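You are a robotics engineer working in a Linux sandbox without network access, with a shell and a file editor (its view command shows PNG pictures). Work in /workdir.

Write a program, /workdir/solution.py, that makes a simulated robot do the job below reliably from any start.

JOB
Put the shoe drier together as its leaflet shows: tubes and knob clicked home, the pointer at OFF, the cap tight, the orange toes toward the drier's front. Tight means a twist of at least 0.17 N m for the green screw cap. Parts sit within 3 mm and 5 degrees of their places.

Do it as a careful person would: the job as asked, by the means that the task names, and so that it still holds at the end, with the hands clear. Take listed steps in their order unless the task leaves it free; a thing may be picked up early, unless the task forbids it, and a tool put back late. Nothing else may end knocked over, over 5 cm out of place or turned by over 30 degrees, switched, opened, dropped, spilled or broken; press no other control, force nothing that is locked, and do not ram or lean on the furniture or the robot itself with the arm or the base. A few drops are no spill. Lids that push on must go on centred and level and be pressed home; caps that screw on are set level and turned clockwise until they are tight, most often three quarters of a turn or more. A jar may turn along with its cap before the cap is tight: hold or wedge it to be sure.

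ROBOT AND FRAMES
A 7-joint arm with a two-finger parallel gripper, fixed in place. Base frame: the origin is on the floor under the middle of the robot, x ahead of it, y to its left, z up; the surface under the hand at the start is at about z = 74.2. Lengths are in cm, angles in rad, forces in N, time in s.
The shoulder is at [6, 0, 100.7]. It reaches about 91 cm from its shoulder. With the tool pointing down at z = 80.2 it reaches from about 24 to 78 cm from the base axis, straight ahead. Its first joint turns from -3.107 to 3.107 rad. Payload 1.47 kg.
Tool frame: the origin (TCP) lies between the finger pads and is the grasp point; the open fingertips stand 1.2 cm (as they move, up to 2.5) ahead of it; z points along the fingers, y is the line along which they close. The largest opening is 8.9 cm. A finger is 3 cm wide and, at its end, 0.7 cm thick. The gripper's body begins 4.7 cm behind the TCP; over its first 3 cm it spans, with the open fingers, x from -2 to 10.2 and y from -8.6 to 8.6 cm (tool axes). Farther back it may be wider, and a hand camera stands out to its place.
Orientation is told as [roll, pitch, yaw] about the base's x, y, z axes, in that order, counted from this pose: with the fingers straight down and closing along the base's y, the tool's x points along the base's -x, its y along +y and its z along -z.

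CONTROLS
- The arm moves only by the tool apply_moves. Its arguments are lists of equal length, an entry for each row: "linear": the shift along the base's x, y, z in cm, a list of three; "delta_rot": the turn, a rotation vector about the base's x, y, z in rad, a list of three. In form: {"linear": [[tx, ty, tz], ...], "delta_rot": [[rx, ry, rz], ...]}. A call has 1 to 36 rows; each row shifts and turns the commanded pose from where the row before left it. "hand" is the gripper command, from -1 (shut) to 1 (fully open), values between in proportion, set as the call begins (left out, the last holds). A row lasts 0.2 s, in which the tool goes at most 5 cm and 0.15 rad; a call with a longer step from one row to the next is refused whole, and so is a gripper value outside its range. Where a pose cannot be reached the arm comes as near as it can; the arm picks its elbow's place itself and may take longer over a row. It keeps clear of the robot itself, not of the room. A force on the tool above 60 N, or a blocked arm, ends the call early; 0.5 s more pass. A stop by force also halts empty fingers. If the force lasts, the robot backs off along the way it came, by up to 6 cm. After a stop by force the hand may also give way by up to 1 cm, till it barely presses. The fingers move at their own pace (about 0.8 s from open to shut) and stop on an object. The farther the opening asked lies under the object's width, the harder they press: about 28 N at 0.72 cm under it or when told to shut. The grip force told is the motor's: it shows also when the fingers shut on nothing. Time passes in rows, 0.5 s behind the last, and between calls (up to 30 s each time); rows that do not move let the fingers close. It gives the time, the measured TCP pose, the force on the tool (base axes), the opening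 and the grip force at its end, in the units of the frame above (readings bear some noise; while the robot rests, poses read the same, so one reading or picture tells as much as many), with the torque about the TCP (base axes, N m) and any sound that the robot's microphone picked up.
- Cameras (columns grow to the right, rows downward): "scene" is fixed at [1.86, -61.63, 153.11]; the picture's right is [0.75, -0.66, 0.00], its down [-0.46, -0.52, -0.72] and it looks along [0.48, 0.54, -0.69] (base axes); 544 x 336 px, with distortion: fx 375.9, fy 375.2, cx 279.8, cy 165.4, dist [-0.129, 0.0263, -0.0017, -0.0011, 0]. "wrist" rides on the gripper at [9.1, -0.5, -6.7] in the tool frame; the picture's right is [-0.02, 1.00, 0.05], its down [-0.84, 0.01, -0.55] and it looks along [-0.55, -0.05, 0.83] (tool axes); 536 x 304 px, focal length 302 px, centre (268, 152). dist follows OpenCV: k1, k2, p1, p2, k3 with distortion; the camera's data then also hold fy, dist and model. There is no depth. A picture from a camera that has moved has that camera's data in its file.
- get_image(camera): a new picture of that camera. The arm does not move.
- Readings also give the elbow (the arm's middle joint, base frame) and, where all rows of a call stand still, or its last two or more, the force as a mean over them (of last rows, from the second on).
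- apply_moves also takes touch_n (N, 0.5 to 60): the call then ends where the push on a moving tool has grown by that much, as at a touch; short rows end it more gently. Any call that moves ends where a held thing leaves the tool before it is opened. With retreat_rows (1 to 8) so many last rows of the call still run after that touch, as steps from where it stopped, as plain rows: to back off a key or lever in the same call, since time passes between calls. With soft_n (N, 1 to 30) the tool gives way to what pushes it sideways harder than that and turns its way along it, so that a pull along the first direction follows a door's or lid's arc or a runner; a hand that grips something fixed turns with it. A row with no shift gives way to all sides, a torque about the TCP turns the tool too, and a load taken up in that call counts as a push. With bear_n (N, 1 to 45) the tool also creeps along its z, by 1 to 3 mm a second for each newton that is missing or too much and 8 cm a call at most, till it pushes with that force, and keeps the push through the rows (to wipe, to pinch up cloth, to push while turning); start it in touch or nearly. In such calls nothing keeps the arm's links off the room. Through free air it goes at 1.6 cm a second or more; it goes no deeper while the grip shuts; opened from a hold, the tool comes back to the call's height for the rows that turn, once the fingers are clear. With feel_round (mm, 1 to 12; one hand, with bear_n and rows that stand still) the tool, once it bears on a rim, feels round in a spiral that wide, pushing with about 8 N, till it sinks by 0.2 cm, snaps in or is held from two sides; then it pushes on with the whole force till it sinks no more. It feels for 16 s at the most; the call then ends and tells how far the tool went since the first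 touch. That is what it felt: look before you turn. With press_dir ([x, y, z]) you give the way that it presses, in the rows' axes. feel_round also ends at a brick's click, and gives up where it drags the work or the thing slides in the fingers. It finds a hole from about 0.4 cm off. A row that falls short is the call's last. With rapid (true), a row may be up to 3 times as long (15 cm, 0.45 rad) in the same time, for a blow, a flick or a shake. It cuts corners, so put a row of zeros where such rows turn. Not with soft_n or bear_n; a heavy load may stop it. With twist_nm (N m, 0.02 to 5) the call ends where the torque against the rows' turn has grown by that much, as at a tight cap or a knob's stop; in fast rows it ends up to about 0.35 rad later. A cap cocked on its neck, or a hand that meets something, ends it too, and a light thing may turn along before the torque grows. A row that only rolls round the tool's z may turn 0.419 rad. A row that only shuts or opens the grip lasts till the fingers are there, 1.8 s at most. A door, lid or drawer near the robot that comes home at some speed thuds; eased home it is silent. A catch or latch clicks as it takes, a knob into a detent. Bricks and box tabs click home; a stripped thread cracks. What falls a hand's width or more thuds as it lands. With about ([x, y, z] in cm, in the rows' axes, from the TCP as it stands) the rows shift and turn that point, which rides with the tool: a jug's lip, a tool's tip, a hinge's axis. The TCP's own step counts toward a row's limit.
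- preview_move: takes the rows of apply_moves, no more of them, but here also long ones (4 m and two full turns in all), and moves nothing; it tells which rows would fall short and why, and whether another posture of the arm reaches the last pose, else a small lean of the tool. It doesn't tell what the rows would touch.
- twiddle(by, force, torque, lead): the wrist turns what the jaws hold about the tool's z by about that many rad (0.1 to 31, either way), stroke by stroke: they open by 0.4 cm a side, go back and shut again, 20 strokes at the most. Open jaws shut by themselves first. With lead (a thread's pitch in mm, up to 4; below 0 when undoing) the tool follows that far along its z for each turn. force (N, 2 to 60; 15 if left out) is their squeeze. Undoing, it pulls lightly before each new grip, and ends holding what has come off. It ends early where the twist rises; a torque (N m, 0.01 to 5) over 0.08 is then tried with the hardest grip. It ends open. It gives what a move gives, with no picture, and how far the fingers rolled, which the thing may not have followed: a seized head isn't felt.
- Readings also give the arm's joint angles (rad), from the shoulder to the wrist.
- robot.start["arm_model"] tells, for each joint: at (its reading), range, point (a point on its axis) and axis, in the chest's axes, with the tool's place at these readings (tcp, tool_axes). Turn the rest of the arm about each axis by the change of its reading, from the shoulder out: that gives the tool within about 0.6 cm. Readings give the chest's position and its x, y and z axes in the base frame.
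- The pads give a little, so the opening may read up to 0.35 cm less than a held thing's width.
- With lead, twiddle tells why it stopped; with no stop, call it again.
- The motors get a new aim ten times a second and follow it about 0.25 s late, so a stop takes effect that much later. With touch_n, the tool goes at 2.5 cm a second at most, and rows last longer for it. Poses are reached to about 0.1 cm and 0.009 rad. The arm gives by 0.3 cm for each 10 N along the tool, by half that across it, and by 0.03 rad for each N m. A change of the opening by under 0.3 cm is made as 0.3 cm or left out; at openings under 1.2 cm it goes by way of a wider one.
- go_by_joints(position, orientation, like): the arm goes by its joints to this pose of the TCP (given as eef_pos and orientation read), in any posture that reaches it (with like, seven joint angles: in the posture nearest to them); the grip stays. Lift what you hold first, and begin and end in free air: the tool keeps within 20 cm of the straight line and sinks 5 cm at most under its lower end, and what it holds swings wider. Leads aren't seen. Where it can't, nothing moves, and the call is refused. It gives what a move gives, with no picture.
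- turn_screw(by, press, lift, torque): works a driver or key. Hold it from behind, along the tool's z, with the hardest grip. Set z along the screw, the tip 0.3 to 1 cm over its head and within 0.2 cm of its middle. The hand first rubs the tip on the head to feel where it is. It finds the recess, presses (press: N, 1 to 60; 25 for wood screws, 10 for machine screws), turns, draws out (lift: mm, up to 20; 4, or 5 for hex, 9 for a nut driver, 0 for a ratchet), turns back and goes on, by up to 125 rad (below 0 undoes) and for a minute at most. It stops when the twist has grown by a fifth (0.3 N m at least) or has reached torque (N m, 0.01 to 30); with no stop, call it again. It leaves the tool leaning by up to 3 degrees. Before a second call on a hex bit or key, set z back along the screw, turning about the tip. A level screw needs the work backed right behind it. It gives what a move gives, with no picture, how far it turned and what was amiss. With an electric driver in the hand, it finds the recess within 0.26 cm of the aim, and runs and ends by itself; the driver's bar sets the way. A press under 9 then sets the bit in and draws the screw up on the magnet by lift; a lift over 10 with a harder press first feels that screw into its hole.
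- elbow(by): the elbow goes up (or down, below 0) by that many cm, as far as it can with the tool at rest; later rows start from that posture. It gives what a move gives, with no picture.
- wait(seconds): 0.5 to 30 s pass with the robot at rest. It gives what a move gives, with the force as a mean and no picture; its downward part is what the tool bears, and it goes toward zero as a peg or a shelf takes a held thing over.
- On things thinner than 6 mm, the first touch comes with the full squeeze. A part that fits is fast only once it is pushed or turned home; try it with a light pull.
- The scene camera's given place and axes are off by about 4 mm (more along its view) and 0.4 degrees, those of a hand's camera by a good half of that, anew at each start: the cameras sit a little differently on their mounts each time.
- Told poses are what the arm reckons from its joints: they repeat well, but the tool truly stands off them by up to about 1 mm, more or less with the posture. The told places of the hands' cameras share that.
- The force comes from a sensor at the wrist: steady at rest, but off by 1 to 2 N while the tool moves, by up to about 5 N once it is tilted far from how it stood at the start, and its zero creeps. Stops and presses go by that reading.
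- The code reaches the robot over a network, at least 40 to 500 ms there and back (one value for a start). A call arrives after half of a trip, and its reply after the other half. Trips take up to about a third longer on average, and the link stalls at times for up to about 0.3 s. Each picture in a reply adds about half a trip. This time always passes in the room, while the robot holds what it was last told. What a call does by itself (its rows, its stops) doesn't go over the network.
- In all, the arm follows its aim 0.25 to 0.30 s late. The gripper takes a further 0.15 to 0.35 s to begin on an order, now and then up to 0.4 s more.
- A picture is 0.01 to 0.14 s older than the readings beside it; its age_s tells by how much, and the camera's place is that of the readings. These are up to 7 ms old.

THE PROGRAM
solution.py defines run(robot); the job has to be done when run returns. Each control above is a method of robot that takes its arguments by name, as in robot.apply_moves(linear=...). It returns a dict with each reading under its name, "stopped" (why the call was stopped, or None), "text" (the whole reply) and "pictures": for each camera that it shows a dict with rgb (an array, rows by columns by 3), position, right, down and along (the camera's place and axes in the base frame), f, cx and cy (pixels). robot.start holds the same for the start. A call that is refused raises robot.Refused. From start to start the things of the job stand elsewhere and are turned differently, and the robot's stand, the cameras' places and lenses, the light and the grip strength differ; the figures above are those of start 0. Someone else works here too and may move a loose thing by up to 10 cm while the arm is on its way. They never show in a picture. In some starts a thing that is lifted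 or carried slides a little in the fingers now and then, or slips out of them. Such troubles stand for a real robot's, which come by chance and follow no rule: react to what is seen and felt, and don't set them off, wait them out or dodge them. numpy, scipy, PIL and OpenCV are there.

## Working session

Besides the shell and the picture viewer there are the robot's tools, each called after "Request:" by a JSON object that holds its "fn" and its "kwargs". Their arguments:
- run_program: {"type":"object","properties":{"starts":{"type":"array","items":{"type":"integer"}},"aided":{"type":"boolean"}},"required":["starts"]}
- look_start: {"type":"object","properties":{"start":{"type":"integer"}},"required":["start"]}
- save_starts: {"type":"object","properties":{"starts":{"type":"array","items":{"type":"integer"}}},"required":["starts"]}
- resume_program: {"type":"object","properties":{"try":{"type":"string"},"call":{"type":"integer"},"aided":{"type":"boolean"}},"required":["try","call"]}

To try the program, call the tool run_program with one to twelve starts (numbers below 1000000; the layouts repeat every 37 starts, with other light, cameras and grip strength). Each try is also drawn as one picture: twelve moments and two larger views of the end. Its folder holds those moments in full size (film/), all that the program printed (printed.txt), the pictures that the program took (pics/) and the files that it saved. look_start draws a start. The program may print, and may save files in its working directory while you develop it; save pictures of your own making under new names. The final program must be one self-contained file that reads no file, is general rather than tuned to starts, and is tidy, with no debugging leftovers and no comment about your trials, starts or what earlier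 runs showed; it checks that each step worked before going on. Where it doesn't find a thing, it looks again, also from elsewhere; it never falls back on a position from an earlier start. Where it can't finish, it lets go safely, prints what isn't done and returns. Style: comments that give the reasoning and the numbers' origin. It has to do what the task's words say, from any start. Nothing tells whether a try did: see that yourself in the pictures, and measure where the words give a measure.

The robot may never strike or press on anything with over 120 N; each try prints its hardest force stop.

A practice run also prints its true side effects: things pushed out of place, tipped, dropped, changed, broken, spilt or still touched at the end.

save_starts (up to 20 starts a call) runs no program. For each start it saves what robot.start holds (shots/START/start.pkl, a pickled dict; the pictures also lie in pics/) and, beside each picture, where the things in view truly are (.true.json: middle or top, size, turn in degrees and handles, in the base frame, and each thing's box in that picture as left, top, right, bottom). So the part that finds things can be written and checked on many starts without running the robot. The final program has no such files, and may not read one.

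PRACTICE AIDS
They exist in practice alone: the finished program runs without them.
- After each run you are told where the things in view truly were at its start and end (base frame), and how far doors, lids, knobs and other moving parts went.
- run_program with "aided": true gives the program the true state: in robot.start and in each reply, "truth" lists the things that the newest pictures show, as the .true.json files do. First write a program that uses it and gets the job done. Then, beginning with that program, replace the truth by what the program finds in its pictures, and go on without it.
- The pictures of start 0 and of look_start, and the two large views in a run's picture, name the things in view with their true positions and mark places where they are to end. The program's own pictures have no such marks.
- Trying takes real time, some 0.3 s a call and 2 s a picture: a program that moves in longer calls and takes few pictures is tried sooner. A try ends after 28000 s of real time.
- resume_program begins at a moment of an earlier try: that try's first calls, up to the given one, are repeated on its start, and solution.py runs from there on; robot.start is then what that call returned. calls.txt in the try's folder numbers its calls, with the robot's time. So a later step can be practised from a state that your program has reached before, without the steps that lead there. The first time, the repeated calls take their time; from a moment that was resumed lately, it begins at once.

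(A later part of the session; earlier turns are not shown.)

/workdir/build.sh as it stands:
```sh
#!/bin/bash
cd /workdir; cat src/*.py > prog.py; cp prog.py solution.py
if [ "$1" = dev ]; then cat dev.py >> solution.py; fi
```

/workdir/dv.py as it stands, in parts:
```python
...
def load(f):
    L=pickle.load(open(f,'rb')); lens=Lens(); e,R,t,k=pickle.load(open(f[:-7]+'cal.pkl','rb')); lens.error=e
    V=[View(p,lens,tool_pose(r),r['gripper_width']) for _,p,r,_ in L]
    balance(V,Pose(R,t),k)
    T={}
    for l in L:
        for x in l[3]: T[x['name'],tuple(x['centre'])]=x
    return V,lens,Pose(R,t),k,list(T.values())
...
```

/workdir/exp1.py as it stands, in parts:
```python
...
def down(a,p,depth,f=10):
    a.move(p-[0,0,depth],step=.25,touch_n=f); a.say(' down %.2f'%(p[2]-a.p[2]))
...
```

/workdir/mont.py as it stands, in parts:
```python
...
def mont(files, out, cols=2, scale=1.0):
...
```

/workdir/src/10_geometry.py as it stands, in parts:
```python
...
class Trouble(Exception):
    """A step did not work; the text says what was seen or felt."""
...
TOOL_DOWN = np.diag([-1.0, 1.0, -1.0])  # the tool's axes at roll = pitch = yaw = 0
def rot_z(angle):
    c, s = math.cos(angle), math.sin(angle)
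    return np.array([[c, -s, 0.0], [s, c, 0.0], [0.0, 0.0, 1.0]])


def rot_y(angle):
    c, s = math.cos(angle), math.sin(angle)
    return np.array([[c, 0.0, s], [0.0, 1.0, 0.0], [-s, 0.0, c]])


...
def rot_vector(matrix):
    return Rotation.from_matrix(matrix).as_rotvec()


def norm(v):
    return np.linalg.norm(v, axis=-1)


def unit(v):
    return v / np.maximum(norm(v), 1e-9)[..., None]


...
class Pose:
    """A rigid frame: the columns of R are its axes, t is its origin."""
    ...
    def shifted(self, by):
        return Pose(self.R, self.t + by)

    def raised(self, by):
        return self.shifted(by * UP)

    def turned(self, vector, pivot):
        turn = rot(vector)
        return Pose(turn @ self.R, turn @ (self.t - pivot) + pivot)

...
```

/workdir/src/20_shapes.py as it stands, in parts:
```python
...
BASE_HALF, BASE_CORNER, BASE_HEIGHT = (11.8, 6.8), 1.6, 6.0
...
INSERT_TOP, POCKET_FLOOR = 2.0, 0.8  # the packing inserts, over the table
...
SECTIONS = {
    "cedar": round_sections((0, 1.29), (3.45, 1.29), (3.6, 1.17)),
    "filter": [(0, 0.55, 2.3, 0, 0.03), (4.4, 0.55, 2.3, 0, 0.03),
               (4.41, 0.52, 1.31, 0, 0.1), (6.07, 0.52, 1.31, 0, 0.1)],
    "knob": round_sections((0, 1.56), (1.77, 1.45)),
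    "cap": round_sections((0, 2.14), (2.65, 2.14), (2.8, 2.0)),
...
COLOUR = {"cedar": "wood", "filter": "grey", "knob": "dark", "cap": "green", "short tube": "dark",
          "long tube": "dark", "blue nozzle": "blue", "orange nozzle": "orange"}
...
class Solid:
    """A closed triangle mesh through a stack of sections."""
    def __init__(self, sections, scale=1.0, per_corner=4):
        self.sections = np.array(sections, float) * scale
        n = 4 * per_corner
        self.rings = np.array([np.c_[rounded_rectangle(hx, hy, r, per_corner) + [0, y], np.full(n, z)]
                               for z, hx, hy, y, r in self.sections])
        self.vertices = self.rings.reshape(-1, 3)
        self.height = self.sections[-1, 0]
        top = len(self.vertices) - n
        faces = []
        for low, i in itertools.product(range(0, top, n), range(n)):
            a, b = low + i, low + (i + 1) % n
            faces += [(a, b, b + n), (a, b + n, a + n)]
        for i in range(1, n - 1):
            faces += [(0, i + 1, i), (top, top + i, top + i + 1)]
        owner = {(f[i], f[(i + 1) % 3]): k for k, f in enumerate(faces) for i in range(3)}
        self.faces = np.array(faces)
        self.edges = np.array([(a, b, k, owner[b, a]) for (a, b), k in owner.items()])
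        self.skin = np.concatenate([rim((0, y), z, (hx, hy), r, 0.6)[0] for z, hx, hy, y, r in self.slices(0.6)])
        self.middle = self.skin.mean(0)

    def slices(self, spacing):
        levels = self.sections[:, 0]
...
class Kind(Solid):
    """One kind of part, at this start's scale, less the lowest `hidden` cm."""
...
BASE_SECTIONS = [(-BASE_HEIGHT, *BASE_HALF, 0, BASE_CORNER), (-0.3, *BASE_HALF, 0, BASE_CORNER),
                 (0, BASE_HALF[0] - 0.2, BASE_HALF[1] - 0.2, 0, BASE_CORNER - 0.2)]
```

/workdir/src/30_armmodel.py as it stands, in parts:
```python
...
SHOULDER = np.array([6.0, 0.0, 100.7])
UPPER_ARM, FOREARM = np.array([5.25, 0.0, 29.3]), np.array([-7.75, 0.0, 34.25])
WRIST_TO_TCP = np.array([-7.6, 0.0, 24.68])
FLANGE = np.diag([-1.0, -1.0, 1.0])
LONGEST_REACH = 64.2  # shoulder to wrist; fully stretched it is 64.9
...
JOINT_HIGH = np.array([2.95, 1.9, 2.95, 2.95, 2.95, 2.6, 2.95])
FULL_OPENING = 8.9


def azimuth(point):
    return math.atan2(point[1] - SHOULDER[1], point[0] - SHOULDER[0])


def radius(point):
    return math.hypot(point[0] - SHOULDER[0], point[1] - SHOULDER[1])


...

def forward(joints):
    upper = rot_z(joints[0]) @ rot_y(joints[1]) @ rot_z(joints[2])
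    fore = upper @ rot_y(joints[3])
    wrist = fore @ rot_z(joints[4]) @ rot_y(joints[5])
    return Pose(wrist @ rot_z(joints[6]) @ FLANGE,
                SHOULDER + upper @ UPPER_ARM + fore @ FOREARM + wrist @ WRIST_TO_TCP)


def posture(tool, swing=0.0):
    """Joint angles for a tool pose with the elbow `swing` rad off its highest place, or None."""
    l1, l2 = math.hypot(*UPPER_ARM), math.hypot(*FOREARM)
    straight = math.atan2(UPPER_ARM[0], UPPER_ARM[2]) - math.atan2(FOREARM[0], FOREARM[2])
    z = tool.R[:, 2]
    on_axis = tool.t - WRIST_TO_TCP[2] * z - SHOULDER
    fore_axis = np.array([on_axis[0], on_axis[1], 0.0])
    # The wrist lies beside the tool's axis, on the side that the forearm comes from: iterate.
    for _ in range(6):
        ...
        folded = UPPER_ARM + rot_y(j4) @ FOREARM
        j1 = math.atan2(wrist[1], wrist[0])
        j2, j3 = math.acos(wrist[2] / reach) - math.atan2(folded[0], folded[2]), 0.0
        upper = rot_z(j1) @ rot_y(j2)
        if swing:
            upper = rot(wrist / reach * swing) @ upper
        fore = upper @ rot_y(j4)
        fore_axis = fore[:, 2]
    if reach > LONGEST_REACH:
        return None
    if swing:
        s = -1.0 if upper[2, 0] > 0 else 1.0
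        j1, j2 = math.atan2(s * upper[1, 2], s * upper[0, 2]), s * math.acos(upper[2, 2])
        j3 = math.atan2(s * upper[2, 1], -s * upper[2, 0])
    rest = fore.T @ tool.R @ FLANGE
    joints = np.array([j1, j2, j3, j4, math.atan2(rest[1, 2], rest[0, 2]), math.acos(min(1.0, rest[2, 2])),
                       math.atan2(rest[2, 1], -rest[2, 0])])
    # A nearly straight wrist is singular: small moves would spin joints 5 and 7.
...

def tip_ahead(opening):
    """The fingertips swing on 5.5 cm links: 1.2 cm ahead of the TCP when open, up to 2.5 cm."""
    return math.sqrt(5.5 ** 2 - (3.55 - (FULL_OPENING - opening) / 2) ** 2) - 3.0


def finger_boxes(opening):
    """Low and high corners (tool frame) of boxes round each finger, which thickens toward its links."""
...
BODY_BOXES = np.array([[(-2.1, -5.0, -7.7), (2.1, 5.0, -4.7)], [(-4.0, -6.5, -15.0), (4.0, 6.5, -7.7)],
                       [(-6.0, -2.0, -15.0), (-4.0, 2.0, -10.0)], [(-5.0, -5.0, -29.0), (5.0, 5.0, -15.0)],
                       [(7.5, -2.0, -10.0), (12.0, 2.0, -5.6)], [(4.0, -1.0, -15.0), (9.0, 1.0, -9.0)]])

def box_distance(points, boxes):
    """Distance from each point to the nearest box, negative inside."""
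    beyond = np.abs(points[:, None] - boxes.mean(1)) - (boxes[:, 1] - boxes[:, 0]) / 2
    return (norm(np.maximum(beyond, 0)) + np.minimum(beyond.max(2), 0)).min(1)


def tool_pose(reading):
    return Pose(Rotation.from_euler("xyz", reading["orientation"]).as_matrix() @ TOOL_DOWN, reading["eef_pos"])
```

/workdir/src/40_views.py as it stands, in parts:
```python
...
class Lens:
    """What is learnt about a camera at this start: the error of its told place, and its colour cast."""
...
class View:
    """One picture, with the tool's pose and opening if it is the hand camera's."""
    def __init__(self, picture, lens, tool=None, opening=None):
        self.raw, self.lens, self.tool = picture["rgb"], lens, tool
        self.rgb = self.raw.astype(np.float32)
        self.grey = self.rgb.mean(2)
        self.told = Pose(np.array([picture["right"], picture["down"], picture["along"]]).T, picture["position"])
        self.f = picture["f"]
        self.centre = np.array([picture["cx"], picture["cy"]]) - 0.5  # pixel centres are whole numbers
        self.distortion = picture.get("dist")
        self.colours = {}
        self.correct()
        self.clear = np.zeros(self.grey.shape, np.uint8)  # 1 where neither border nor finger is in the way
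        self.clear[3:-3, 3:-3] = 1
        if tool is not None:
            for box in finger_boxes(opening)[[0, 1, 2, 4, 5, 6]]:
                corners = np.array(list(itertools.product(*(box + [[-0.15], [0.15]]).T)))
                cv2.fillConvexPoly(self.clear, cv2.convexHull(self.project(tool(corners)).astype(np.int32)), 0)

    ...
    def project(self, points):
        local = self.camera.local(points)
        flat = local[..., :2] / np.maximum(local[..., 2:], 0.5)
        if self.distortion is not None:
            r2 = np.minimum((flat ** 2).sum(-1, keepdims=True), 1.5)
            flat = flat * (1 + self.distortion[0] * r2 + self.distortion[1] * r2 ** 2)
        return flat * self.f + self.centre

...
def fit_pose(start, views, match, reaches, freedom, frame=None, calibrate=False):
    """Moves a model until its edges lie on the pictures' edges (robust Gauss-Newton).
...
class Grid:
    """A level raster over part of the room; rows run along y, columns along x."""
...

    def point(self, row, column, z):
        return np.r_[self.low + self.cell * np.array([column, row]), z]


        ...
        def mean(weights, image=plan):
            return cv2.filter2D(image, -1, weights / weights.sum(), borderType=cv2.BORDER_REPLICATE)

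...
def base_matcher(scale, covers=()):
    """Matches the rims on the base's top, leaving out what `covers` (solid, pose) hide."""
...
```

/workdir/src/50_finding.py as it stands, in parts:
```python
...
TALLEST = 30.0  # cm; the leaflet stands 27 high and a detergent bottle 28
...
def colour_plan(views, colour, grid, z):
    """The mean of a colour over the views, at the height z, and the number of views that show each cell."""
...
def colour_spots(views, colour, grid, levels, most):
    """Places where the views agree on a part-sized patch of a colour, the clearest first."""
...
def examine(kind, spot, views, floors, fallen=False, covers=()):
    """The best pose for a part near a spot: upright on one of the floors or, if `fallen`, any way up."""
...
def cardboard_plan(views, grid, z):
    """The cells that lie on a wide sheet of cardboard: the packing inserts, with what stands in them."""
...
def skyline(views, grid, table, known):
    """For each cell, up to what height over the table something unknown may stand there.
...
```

```bash
cd /workdir && python3 - <<'E'
s=open('src/30_armmodel.py').read()
a=s.index('def forward'); b=s.index('def posture')
s=s[:a]+'''def forward(joints):
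    """The tool's pose, and the places of the elbow and the wrist."""
    upper = rot_z(joints[0]) @ rot_y(joints[1]) @ rot_z(joints[2])
    fore = upper @ rot_y(joints[3])
    hand = fore @ rot_z(joints[4]) @ rot_y(joints[5])
    elbow = SHOULDER + upper @ UPPER_ARM
    wrist = elbow + fore @ FOREARM
    return Pose(hand @ rot_z(joints[6]) @ FLANGE, wrist + hand @ WRIST_TO_TCP), elbow, wrist


'''+s[b:]
s=s.replace('''    if reach > LONGEST_REACH:
''','''    if reach > LONGEST_REACH or norm((SHOULDER + upper @ UPPER_ARM)[:2] - POLE) < POLE_BERTH:
''')
s=s.replace('''FULL_OPENING = 8.9
''','''POLE, POLE_BERTH = np.array([-10.0, 19.0]), 13.0  # the elbow keeps this far from the pole on the robot's stand
SWINGS = (0.0, 0.3, -0.3, 0.6, -0.6)  # swinging the elbow aside closes the gap in the last joint's range
FULL_OPENING = 8.9
''')
s=s.replace('''def tip_ahead(''','''def any_posture(tool):
    return next((joints for joints in (posture(tool, swing) for swing in SWINGS) if joints is not None), None)


def within_reach(tool):
    """The pose, moved toward the middle of the arm's range as far as needed, and its joints; or None."""
    inward = rot_z(azimuth(tool.t))[:, 0] * (-1 if radius(tool.t) > 42 else 1)
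    for shift in range(0, 32, 2):
        joints = any_posture(tool.shifted(shift * inward))
        if joints is not None:
            return tool.shifted(shift * inward), joints
    return None


def tip_ahead(''')
s=s.replace('''def box_distance(''','''CORNER_PICKS = np.array(list(itertools.product((0, 1), repeat=3)))


def box_corners(boxes):
    return boxes[:, CORNER_PICKS, np.arange(3)].reshape(-1, 3)


def segment_distance(points, a, b):
    part = np.clip((points - a) @ (b - a) / ((b - a) @ (b - a)), 0, 1)
    return norm(points - a - part[:, None] * (b - a))


def box_distance(''')
open('src/30_armmodel.py','w').write(s)
s=open('src/40_views.py').read()
s=s.replace("corners = np.array(list(itertools.product(*(box + [[-0.15], [0.15]]).T)))","corners = box_corners(box[None] + [[-0.15], [0.15]])")
open('src/40_views.py','w').write(s)
s=open('src/10_geometry.py').read()
s=s.replace('''    def turned(self''','''    def backed(self, by):
        return self.shifted(-by * self.R[:, 2])

    def turned(self''')
open('src/10_geometry.py','w').write(s)
s=open('src/20_shapes.py').read()
s=s.replace('''        self.middle = self.skin.mean(0)
''','''        self.middle = self.skin.mean(0)
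        self.box = np.array([[self.vertices.min(0), self.vertices.max(0)]])
''')
open('src/20_shapes.py','w').write(s)
E
cat > src/60_arm.py <<'E'
# ---------------------------------------------------------------------------------------------
# Driving the arm
# ---------------------------------------------------------------------------------------------

class Arm:
    """The robot's controls in terms of poses. `aim` is the commanded pose, `tool` the measured one."""

    def __init__(self, robot):
        self.robot, self.lens, self.clicks = robot, Lens(), 0
        self.take(robot.start)
        self.aim = self.tool
        self.eye = self.look()  # kept for its geometry: what the camera would show from another pose

    def take(self, reading):
        self.reading, self.tool = reading, tool_pose(reading)
        self.joints, self.opening = np.array(reading["joint angles"]), reading["gripper_width"]
        self.force = np.array(reading.get("mean force", reading["wrist_force"]))
        self.clicks += "click" in reading.get("text", "")

    def look(self):
        return View(self.robot.get_image(camera="wrist")["pictures"]["wrist"], self.lens, self.tool, self.opening)

    def would_see(self, tool, point):
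        pixel = self.eye.project(self.eye.tool(tool.local(point)))
        return (pixel > 25).all() and (pixel < np.array(self.eye.grey.shape[::-1]) - 25).all()

    def move(self, goal, step=3.0, turn=0.14, pivot=None, still=0, **options):
        """Goes straight to the goal, turning about `pivot`. Gives the reason if it was stopped."""
        start = self.aim
        pivot = start.t if pivot is None else pivot
        rotation = rot_vector(goal.R @ start.R.T)
        shift = goal.t - start.turned(rotation, pivot).t
        count = math.ceil(max(1, norm(shift) / step, norm(rotation) / turn))
        poses = [start.turned(rotation * part, pivot).shifted(shift * part) for part in np.linspace(0, 1, count + 1)]
        for first in range(0, count, 36 - still):
            leg = poses[first:first + 37 - still]
            rest = [[0.0, 0.0, 0.0]] * still
            self.take(self.robot.apply_moves(linear=np.diff([pose.t for pose in leg], axis=0).tolist() + rest,
                                             delta_rot=[(rotation / count).tolist()] * (len(leg) - 1) + rest,
                                             **options))
            stopped, self.aim = self.reading["stopped"], leg[-1]
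            if stopped and "on the row's line" in stopped and norm(rotation) < 0.01:
                self.aim = start.shifted(unit(shift) * ((self.tool.t - start.t) @ unit(shift)))
            elif stopped or "bear_n" in options or "soft_n" in options:
                self.aim = self.tool
            if stopped:
                return stopped
        return None

    def glide(self, goal, **options):
        """A straight move that is to meet nothing."""
        stopped = self.move(goal, **options)
        if stopped:
            raise Trouble(stopped)

    def swing(self, goal, joints):
        """Goes by the joints, which keeps the elbow high; straight if the robot finds no such way."""
        orientation = Rotation.from_matrix(goal.R @ TOOL_DOWN).as_euler("xyz")
        try:
            self.take(self.robot.go_by_joints(position=goal.t.tolist(), orientation=orientation.tolist(),
                                              like=joints.tolist()))
        except self.robot.Refused:
            for between in np.linspace(self.joints, joints, 2 + int(np.abs(joints - self.joints).max() / 0.6))[1:-1]:
                self.glide(forward(between)[0])
            self.glide(goal)
        self.aim = goal
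        if self.reading["stopped"]:
            self.aim = self.tool
            raise Trouble(self.reading["stopped"])

    def open(self, width):
        self.move(self.aim, hand=hand_order(width))

    def shut(self):
        self.move(self.aim, still=1, hand=-1.0)

    def bear(self, force, rows, **options):
        """Pushes straight down with this force for so many rows."""
        return self.move(self.aim, still=rows - 1, bear_n=force, press_dir=[0.0, 0.0, -1.0], **options)


def hand_order(width):
    return float(np.clip(2 * width / FULL_OPENING - 1, -1, 1))


E
cat > src/70_bench.py <<'E'
# ---------------------------------------------------------------------------------------------
# What is known about the table, and moving about over it
# ---------------------------------------------------------------------------------------------

Part = namedtuple("Part", "kind pose")
FINE, COARSE = Grid((-30, -100), (105, 100), 0.5), Grid((-30, -100), (105, 100), 1.0)
SURE, LIKELY = 0.75, 0.62  # scores: true parts reach 0.7 to 0.95, look-alikes stay under 0.6
ROOMY = 2.0                # cm; more clearance than this is not asked for
CLUTTER_BERTH = 1.5        # cm; the skyline can be this much too slim
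LINK_RADIUS = 6.0


class Bench:
    """The base, the parts and the things in the way."""

    def __init__(self, base, scale):
        self.base, self.scale = base, scale
        self.table = base.t[2] - BASE_HEIGHT * scale
        self.insert_top = self.table + INSERT_TOP * scale
        self.body = Solid(BASE_SECTIONS, scale)
        self.kinds = {name: Kind(name, scale) for name in SECTIONS}
        # What shows of a part on an insert: knob and cap lie on its top, the others stand in pockets.
        self.packed = {name: Kind(name, scale, 0 if name in ("knob", "cap") else INSERT_TOP - POCKET_FLOOR)
                       for name in SECTIONS}
        self.loose = []   # Parts, in the room's frame
        self.fitted = []  # Parts, in the base's frame: the light base may shift with them
        self.inserts = self.mat = np.zeros(FINE.x.shape, np.uint8)
        self.clutter = np.zeros((0, 3))

    def parts(self, but=None):
        """All the parts, in the room's frame."""
        return ([part for part in self.loose if part is not but]
                + [Part(part.kind, self.base @ part.pose) for part in self.fitted if part is not but])

    def floor(self, point):
        """The height of what lies under a point."""
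        if (np.abs(self.base.local(point)[:2]) < np.array(BASE_HALF) * self.scale).all():
            return self.base.t[2]
        return self.insert_top if FINE.value(self.inserts, point) else self.table

    def refit_base(self, views, covers=(), reaches=(6, 4, 2, 1.5)):
        fit = fit_pose(self.base, views, base_matcher(self.scale, self.parts() + list(covers)), reaches,
                       (0.5, 0.5, 0, 0, 0, 0.03))
        if fit.support < 0.6 or fit.count < 25:
            return False
        self.base = fit.pose
        return True

    def sight(self, name, spot, views, fallen):
        """The best Sighting of this kind of part near a spot."""
        kind, floor = self.kinds[name], self.floor(spot)
        covers = self.parts() + [(self.body, self.base)] * (floor < self.base.t[2])
        found = [examine(self.packed[name] if floor == self.insert_top else kind, spot, views, [floor], False, covers)]
        if fallen:
            found.append(examine(kind, spot, views, [floor], True, covers))
        return max(found, key=lambda s: s.score)._replace(kind=kind)

    def find_parts(self, views, names, upset):
        """Finds the loose parts anew. Those in `upset`, and those not plainly upright, may have fallen."""
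        self.inserts = cardboard_plan(views, FINE, self.insert_top)
        self.loose, sightings = [], []
        for name in sorted(set(names)):
            for fallen in [True] if name in upset else [False, True]:
                heights = self.table + self.scale * np.array([1.0, 2.8, 5.6, 7.2] if fallen else [2.8, 5.6])
                found = [self.sight(name, spot, views, fallen)
                         for spot in colour_spots(views, COLOUR[name], FINE, heights, 24)]
                if sum(s.score > SURE for s in apart(found, self.parts(), names)) >= names.count(name):
                    break
            sightings += found
        self.loose = [Part(s.kind, s.pose) for s in apart(sightings, self.parts(), names)]

    def map_clutter(self, views):
        tops = skyline(views, COARSE, self.table, self.parts() + [(self.body, self.base)])
        tops[np.hypot(COARSE.x - SHOULDER[0], COARSE.y) > 102] = 0  # beyond the hand's farthest corner
        heights = np.arange(1, TALLEST, 2.0)
        solid = heights[:, None, None] <= tops
        shell = solid & ~ndimage.binary_erosion(solid, border_value=1) & (np.indices(solid.shape).sum(0) % 2 == 0)
        level, row, column = np.nonzero(shell)
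        self.clutter = np.c_[COARSE.x[row, column], COARSE.y[row, column], self.table + heights[level]]
        self.mat = np.uint8(colour_plan(views, "mat", FINE, self.table)[0] > 0.5)

    def obstacles(self, but=None):
        top = self.scale * np.array([(x, y, 0) for x in range(-11, 12) for y in range(-6, 7)])
        cells = self.inserts[::3, ::3] > 0
        inserts = np.c_[FINE.x[::3, ::3][cells], FINE.y[::3, ::3][cells], np.full(cells.sum(), self.insert_top)]
        known = [self.base(np.r_[top, self.body.skin[::2]]), inserts]
        return Obstacles(np.concatenate(known + [pose(kind.skin) for kind, pose in self.parts(but)]), self.clutter)


def apart(sightings, placed, names):
    """The best sightings that overlap neither each other nor the placed parts, as many as `names` lists."""
    chosen = []
    for sighting in sorted(sightings, key=lambda s: -s.score):
        score, kind, pose = sighting
        if score < LIKELY or sum(s.kind is kind for s in chosen) >= names.count(kind.name):
            continue
        core = pose(kind.middle + 0.5 * (kind.skin - kind.middle))
        if all((box_distance(other.pose.local(core), other.kind.box) < 0).mean() < 0.15 for other in placed + chosen):
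            chosen.append(sighting)
    return chosen


class Obstacles:
    """Points on everything that the arm must not touch."""

    def __init__(self, known, clutter):
        self.points = np.r_[known, clutter]
        self.berth = np.r_[np.zeros(len(known)), np.full(len(clutter), CLUTTER_BERTH)]

    def clearance(self, joints, opening, held=None):
        """The least gap (ROOMY at most) to the hand, the forearm and a Part held in the tool's frame."""
        tool, elbow, wrist = forward(joints)
        gaps = [ROOMY]
        bodies = [(tool, np.r_[finger_boxes(opening), BODY_BOXES])]
        for pose, boxes in bodies + ([(tool @ held.pose, held.kind.box)] if held else []):
            local, pad = pose.local(self.points), ROOMY + CLUTTER_BERTH
            near = ((local > boxes[:, 0].min(0) - pad) & (local < boxes[:, 1].max(0) + pad)).all(1)
            gaps.append((box_distance(local[near], boxes) - self.berth[near]).min(initial=ROOMY))
        high = self.points[:, 2] > min(elbow[2], wrist[2]) - LINK_RADIUS - ROOMY - CLUTTER_BERTH
        to_forearm = segment_distance(self.points[high], elbow, wrist) - LINK_RADIUS - self.berth[high]
        return min(*gaps, to_forearm.min(initial=ROOMY))

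    def corridor(self, poses, opening):
        """For a straight run through these poses: a cost, and the joints at the first; None if it is barred."""
        options = []
        for swing in SWINGS:
            postures = list(itertools.takewhile(lambda q: q is not None, (posture(pose, swing) for pose in poses)))
            if len(postures) == len(poses) and np.ptp(postures, axis=0).max() < 1:
                gap = min(self.clearance(joints, opening) for joints in postures)
                if gap > 0.1:
                    options.append((2 * abs(swing) + 2 * max(0.0, 1.2 - gap), postures[0]))
                break
        return options[0] if options else None

    def route(self, start, goal, opening, held):
        """The lowest clear way between two (pose, joints): straight on, or up, across and down."""
        ends = [(pose.t, self.clearance(joints, opening, held)) for pose, joints in (start, goal)]
        level = max(start[0].t[2], goal[0].t[2])
        best = (-math.inf, None)
        for z in [0.0, *np.arange(level, 128, 4)]:
            hoisted = [within_reach(pose.raised(z - pose.t[2])) for pose, _ in (start, goal) if pose.t[2] < z - 1]
            if None in hoisted:
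                continue
            stops, spare = [start, *hoisted, goal], 0.0
            for (_, a), (_, b) in zip(stops, stops[1:]):
                # Roughly every 2 cm of the hand's way: lever arms of the joints, in cm.
                count = 3 + int(np.abs(b - a) @ [60, 50, 50, 40, 25, 25, 12] / 2.5)
                for joints in np.linspace(a, b, count)[1:]:
                    if spare > best[0]:
                        place = forward(joints)[0].t
                        wanted = min(ROOMY, *(gap + 0.2 * norm((place - end)[:2]) for end, gap in ends)) - 0.2
                        spare = min(spare, self.clearance(joints, opening, held) - wanted)
            if spare > best[0]:
                best = (spare, stops[1:])
            if spare >= 0:
                break
        if best[0] < -ROOMY - 0.5:
            raise Trouble("there is no clear way for the hand")
        return best[1]


E
python3 - <<'E'
s=open('/workdir/src/40_views.py').read()
s=s.replace('''    def point(self, row''','''    def value(self, image, point):
        column, row = np.round((point[:2] - self.low) / self.cell).astype(int)
        return image[np.clip(row, 0, image.shape[0] - 1), np.clip(column, 0, image.shape[1] - 1)]

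    def point(self, row''')
open('/workdir/src/40_views.py','w').write(s)
E
cat > t3.py <<'E'
from dv import *
L=pickle.load(open('runs/006_start9/log.pkl','rb'))
ims=[l[1]['rgb'][...,::-1] for l in L if 'over' in l[0]]
mont(ims[:5]+ims[6:7],'v/a.png',3,1)
E
./build.sh; python3 t3.py
```

```text
(no output)
```

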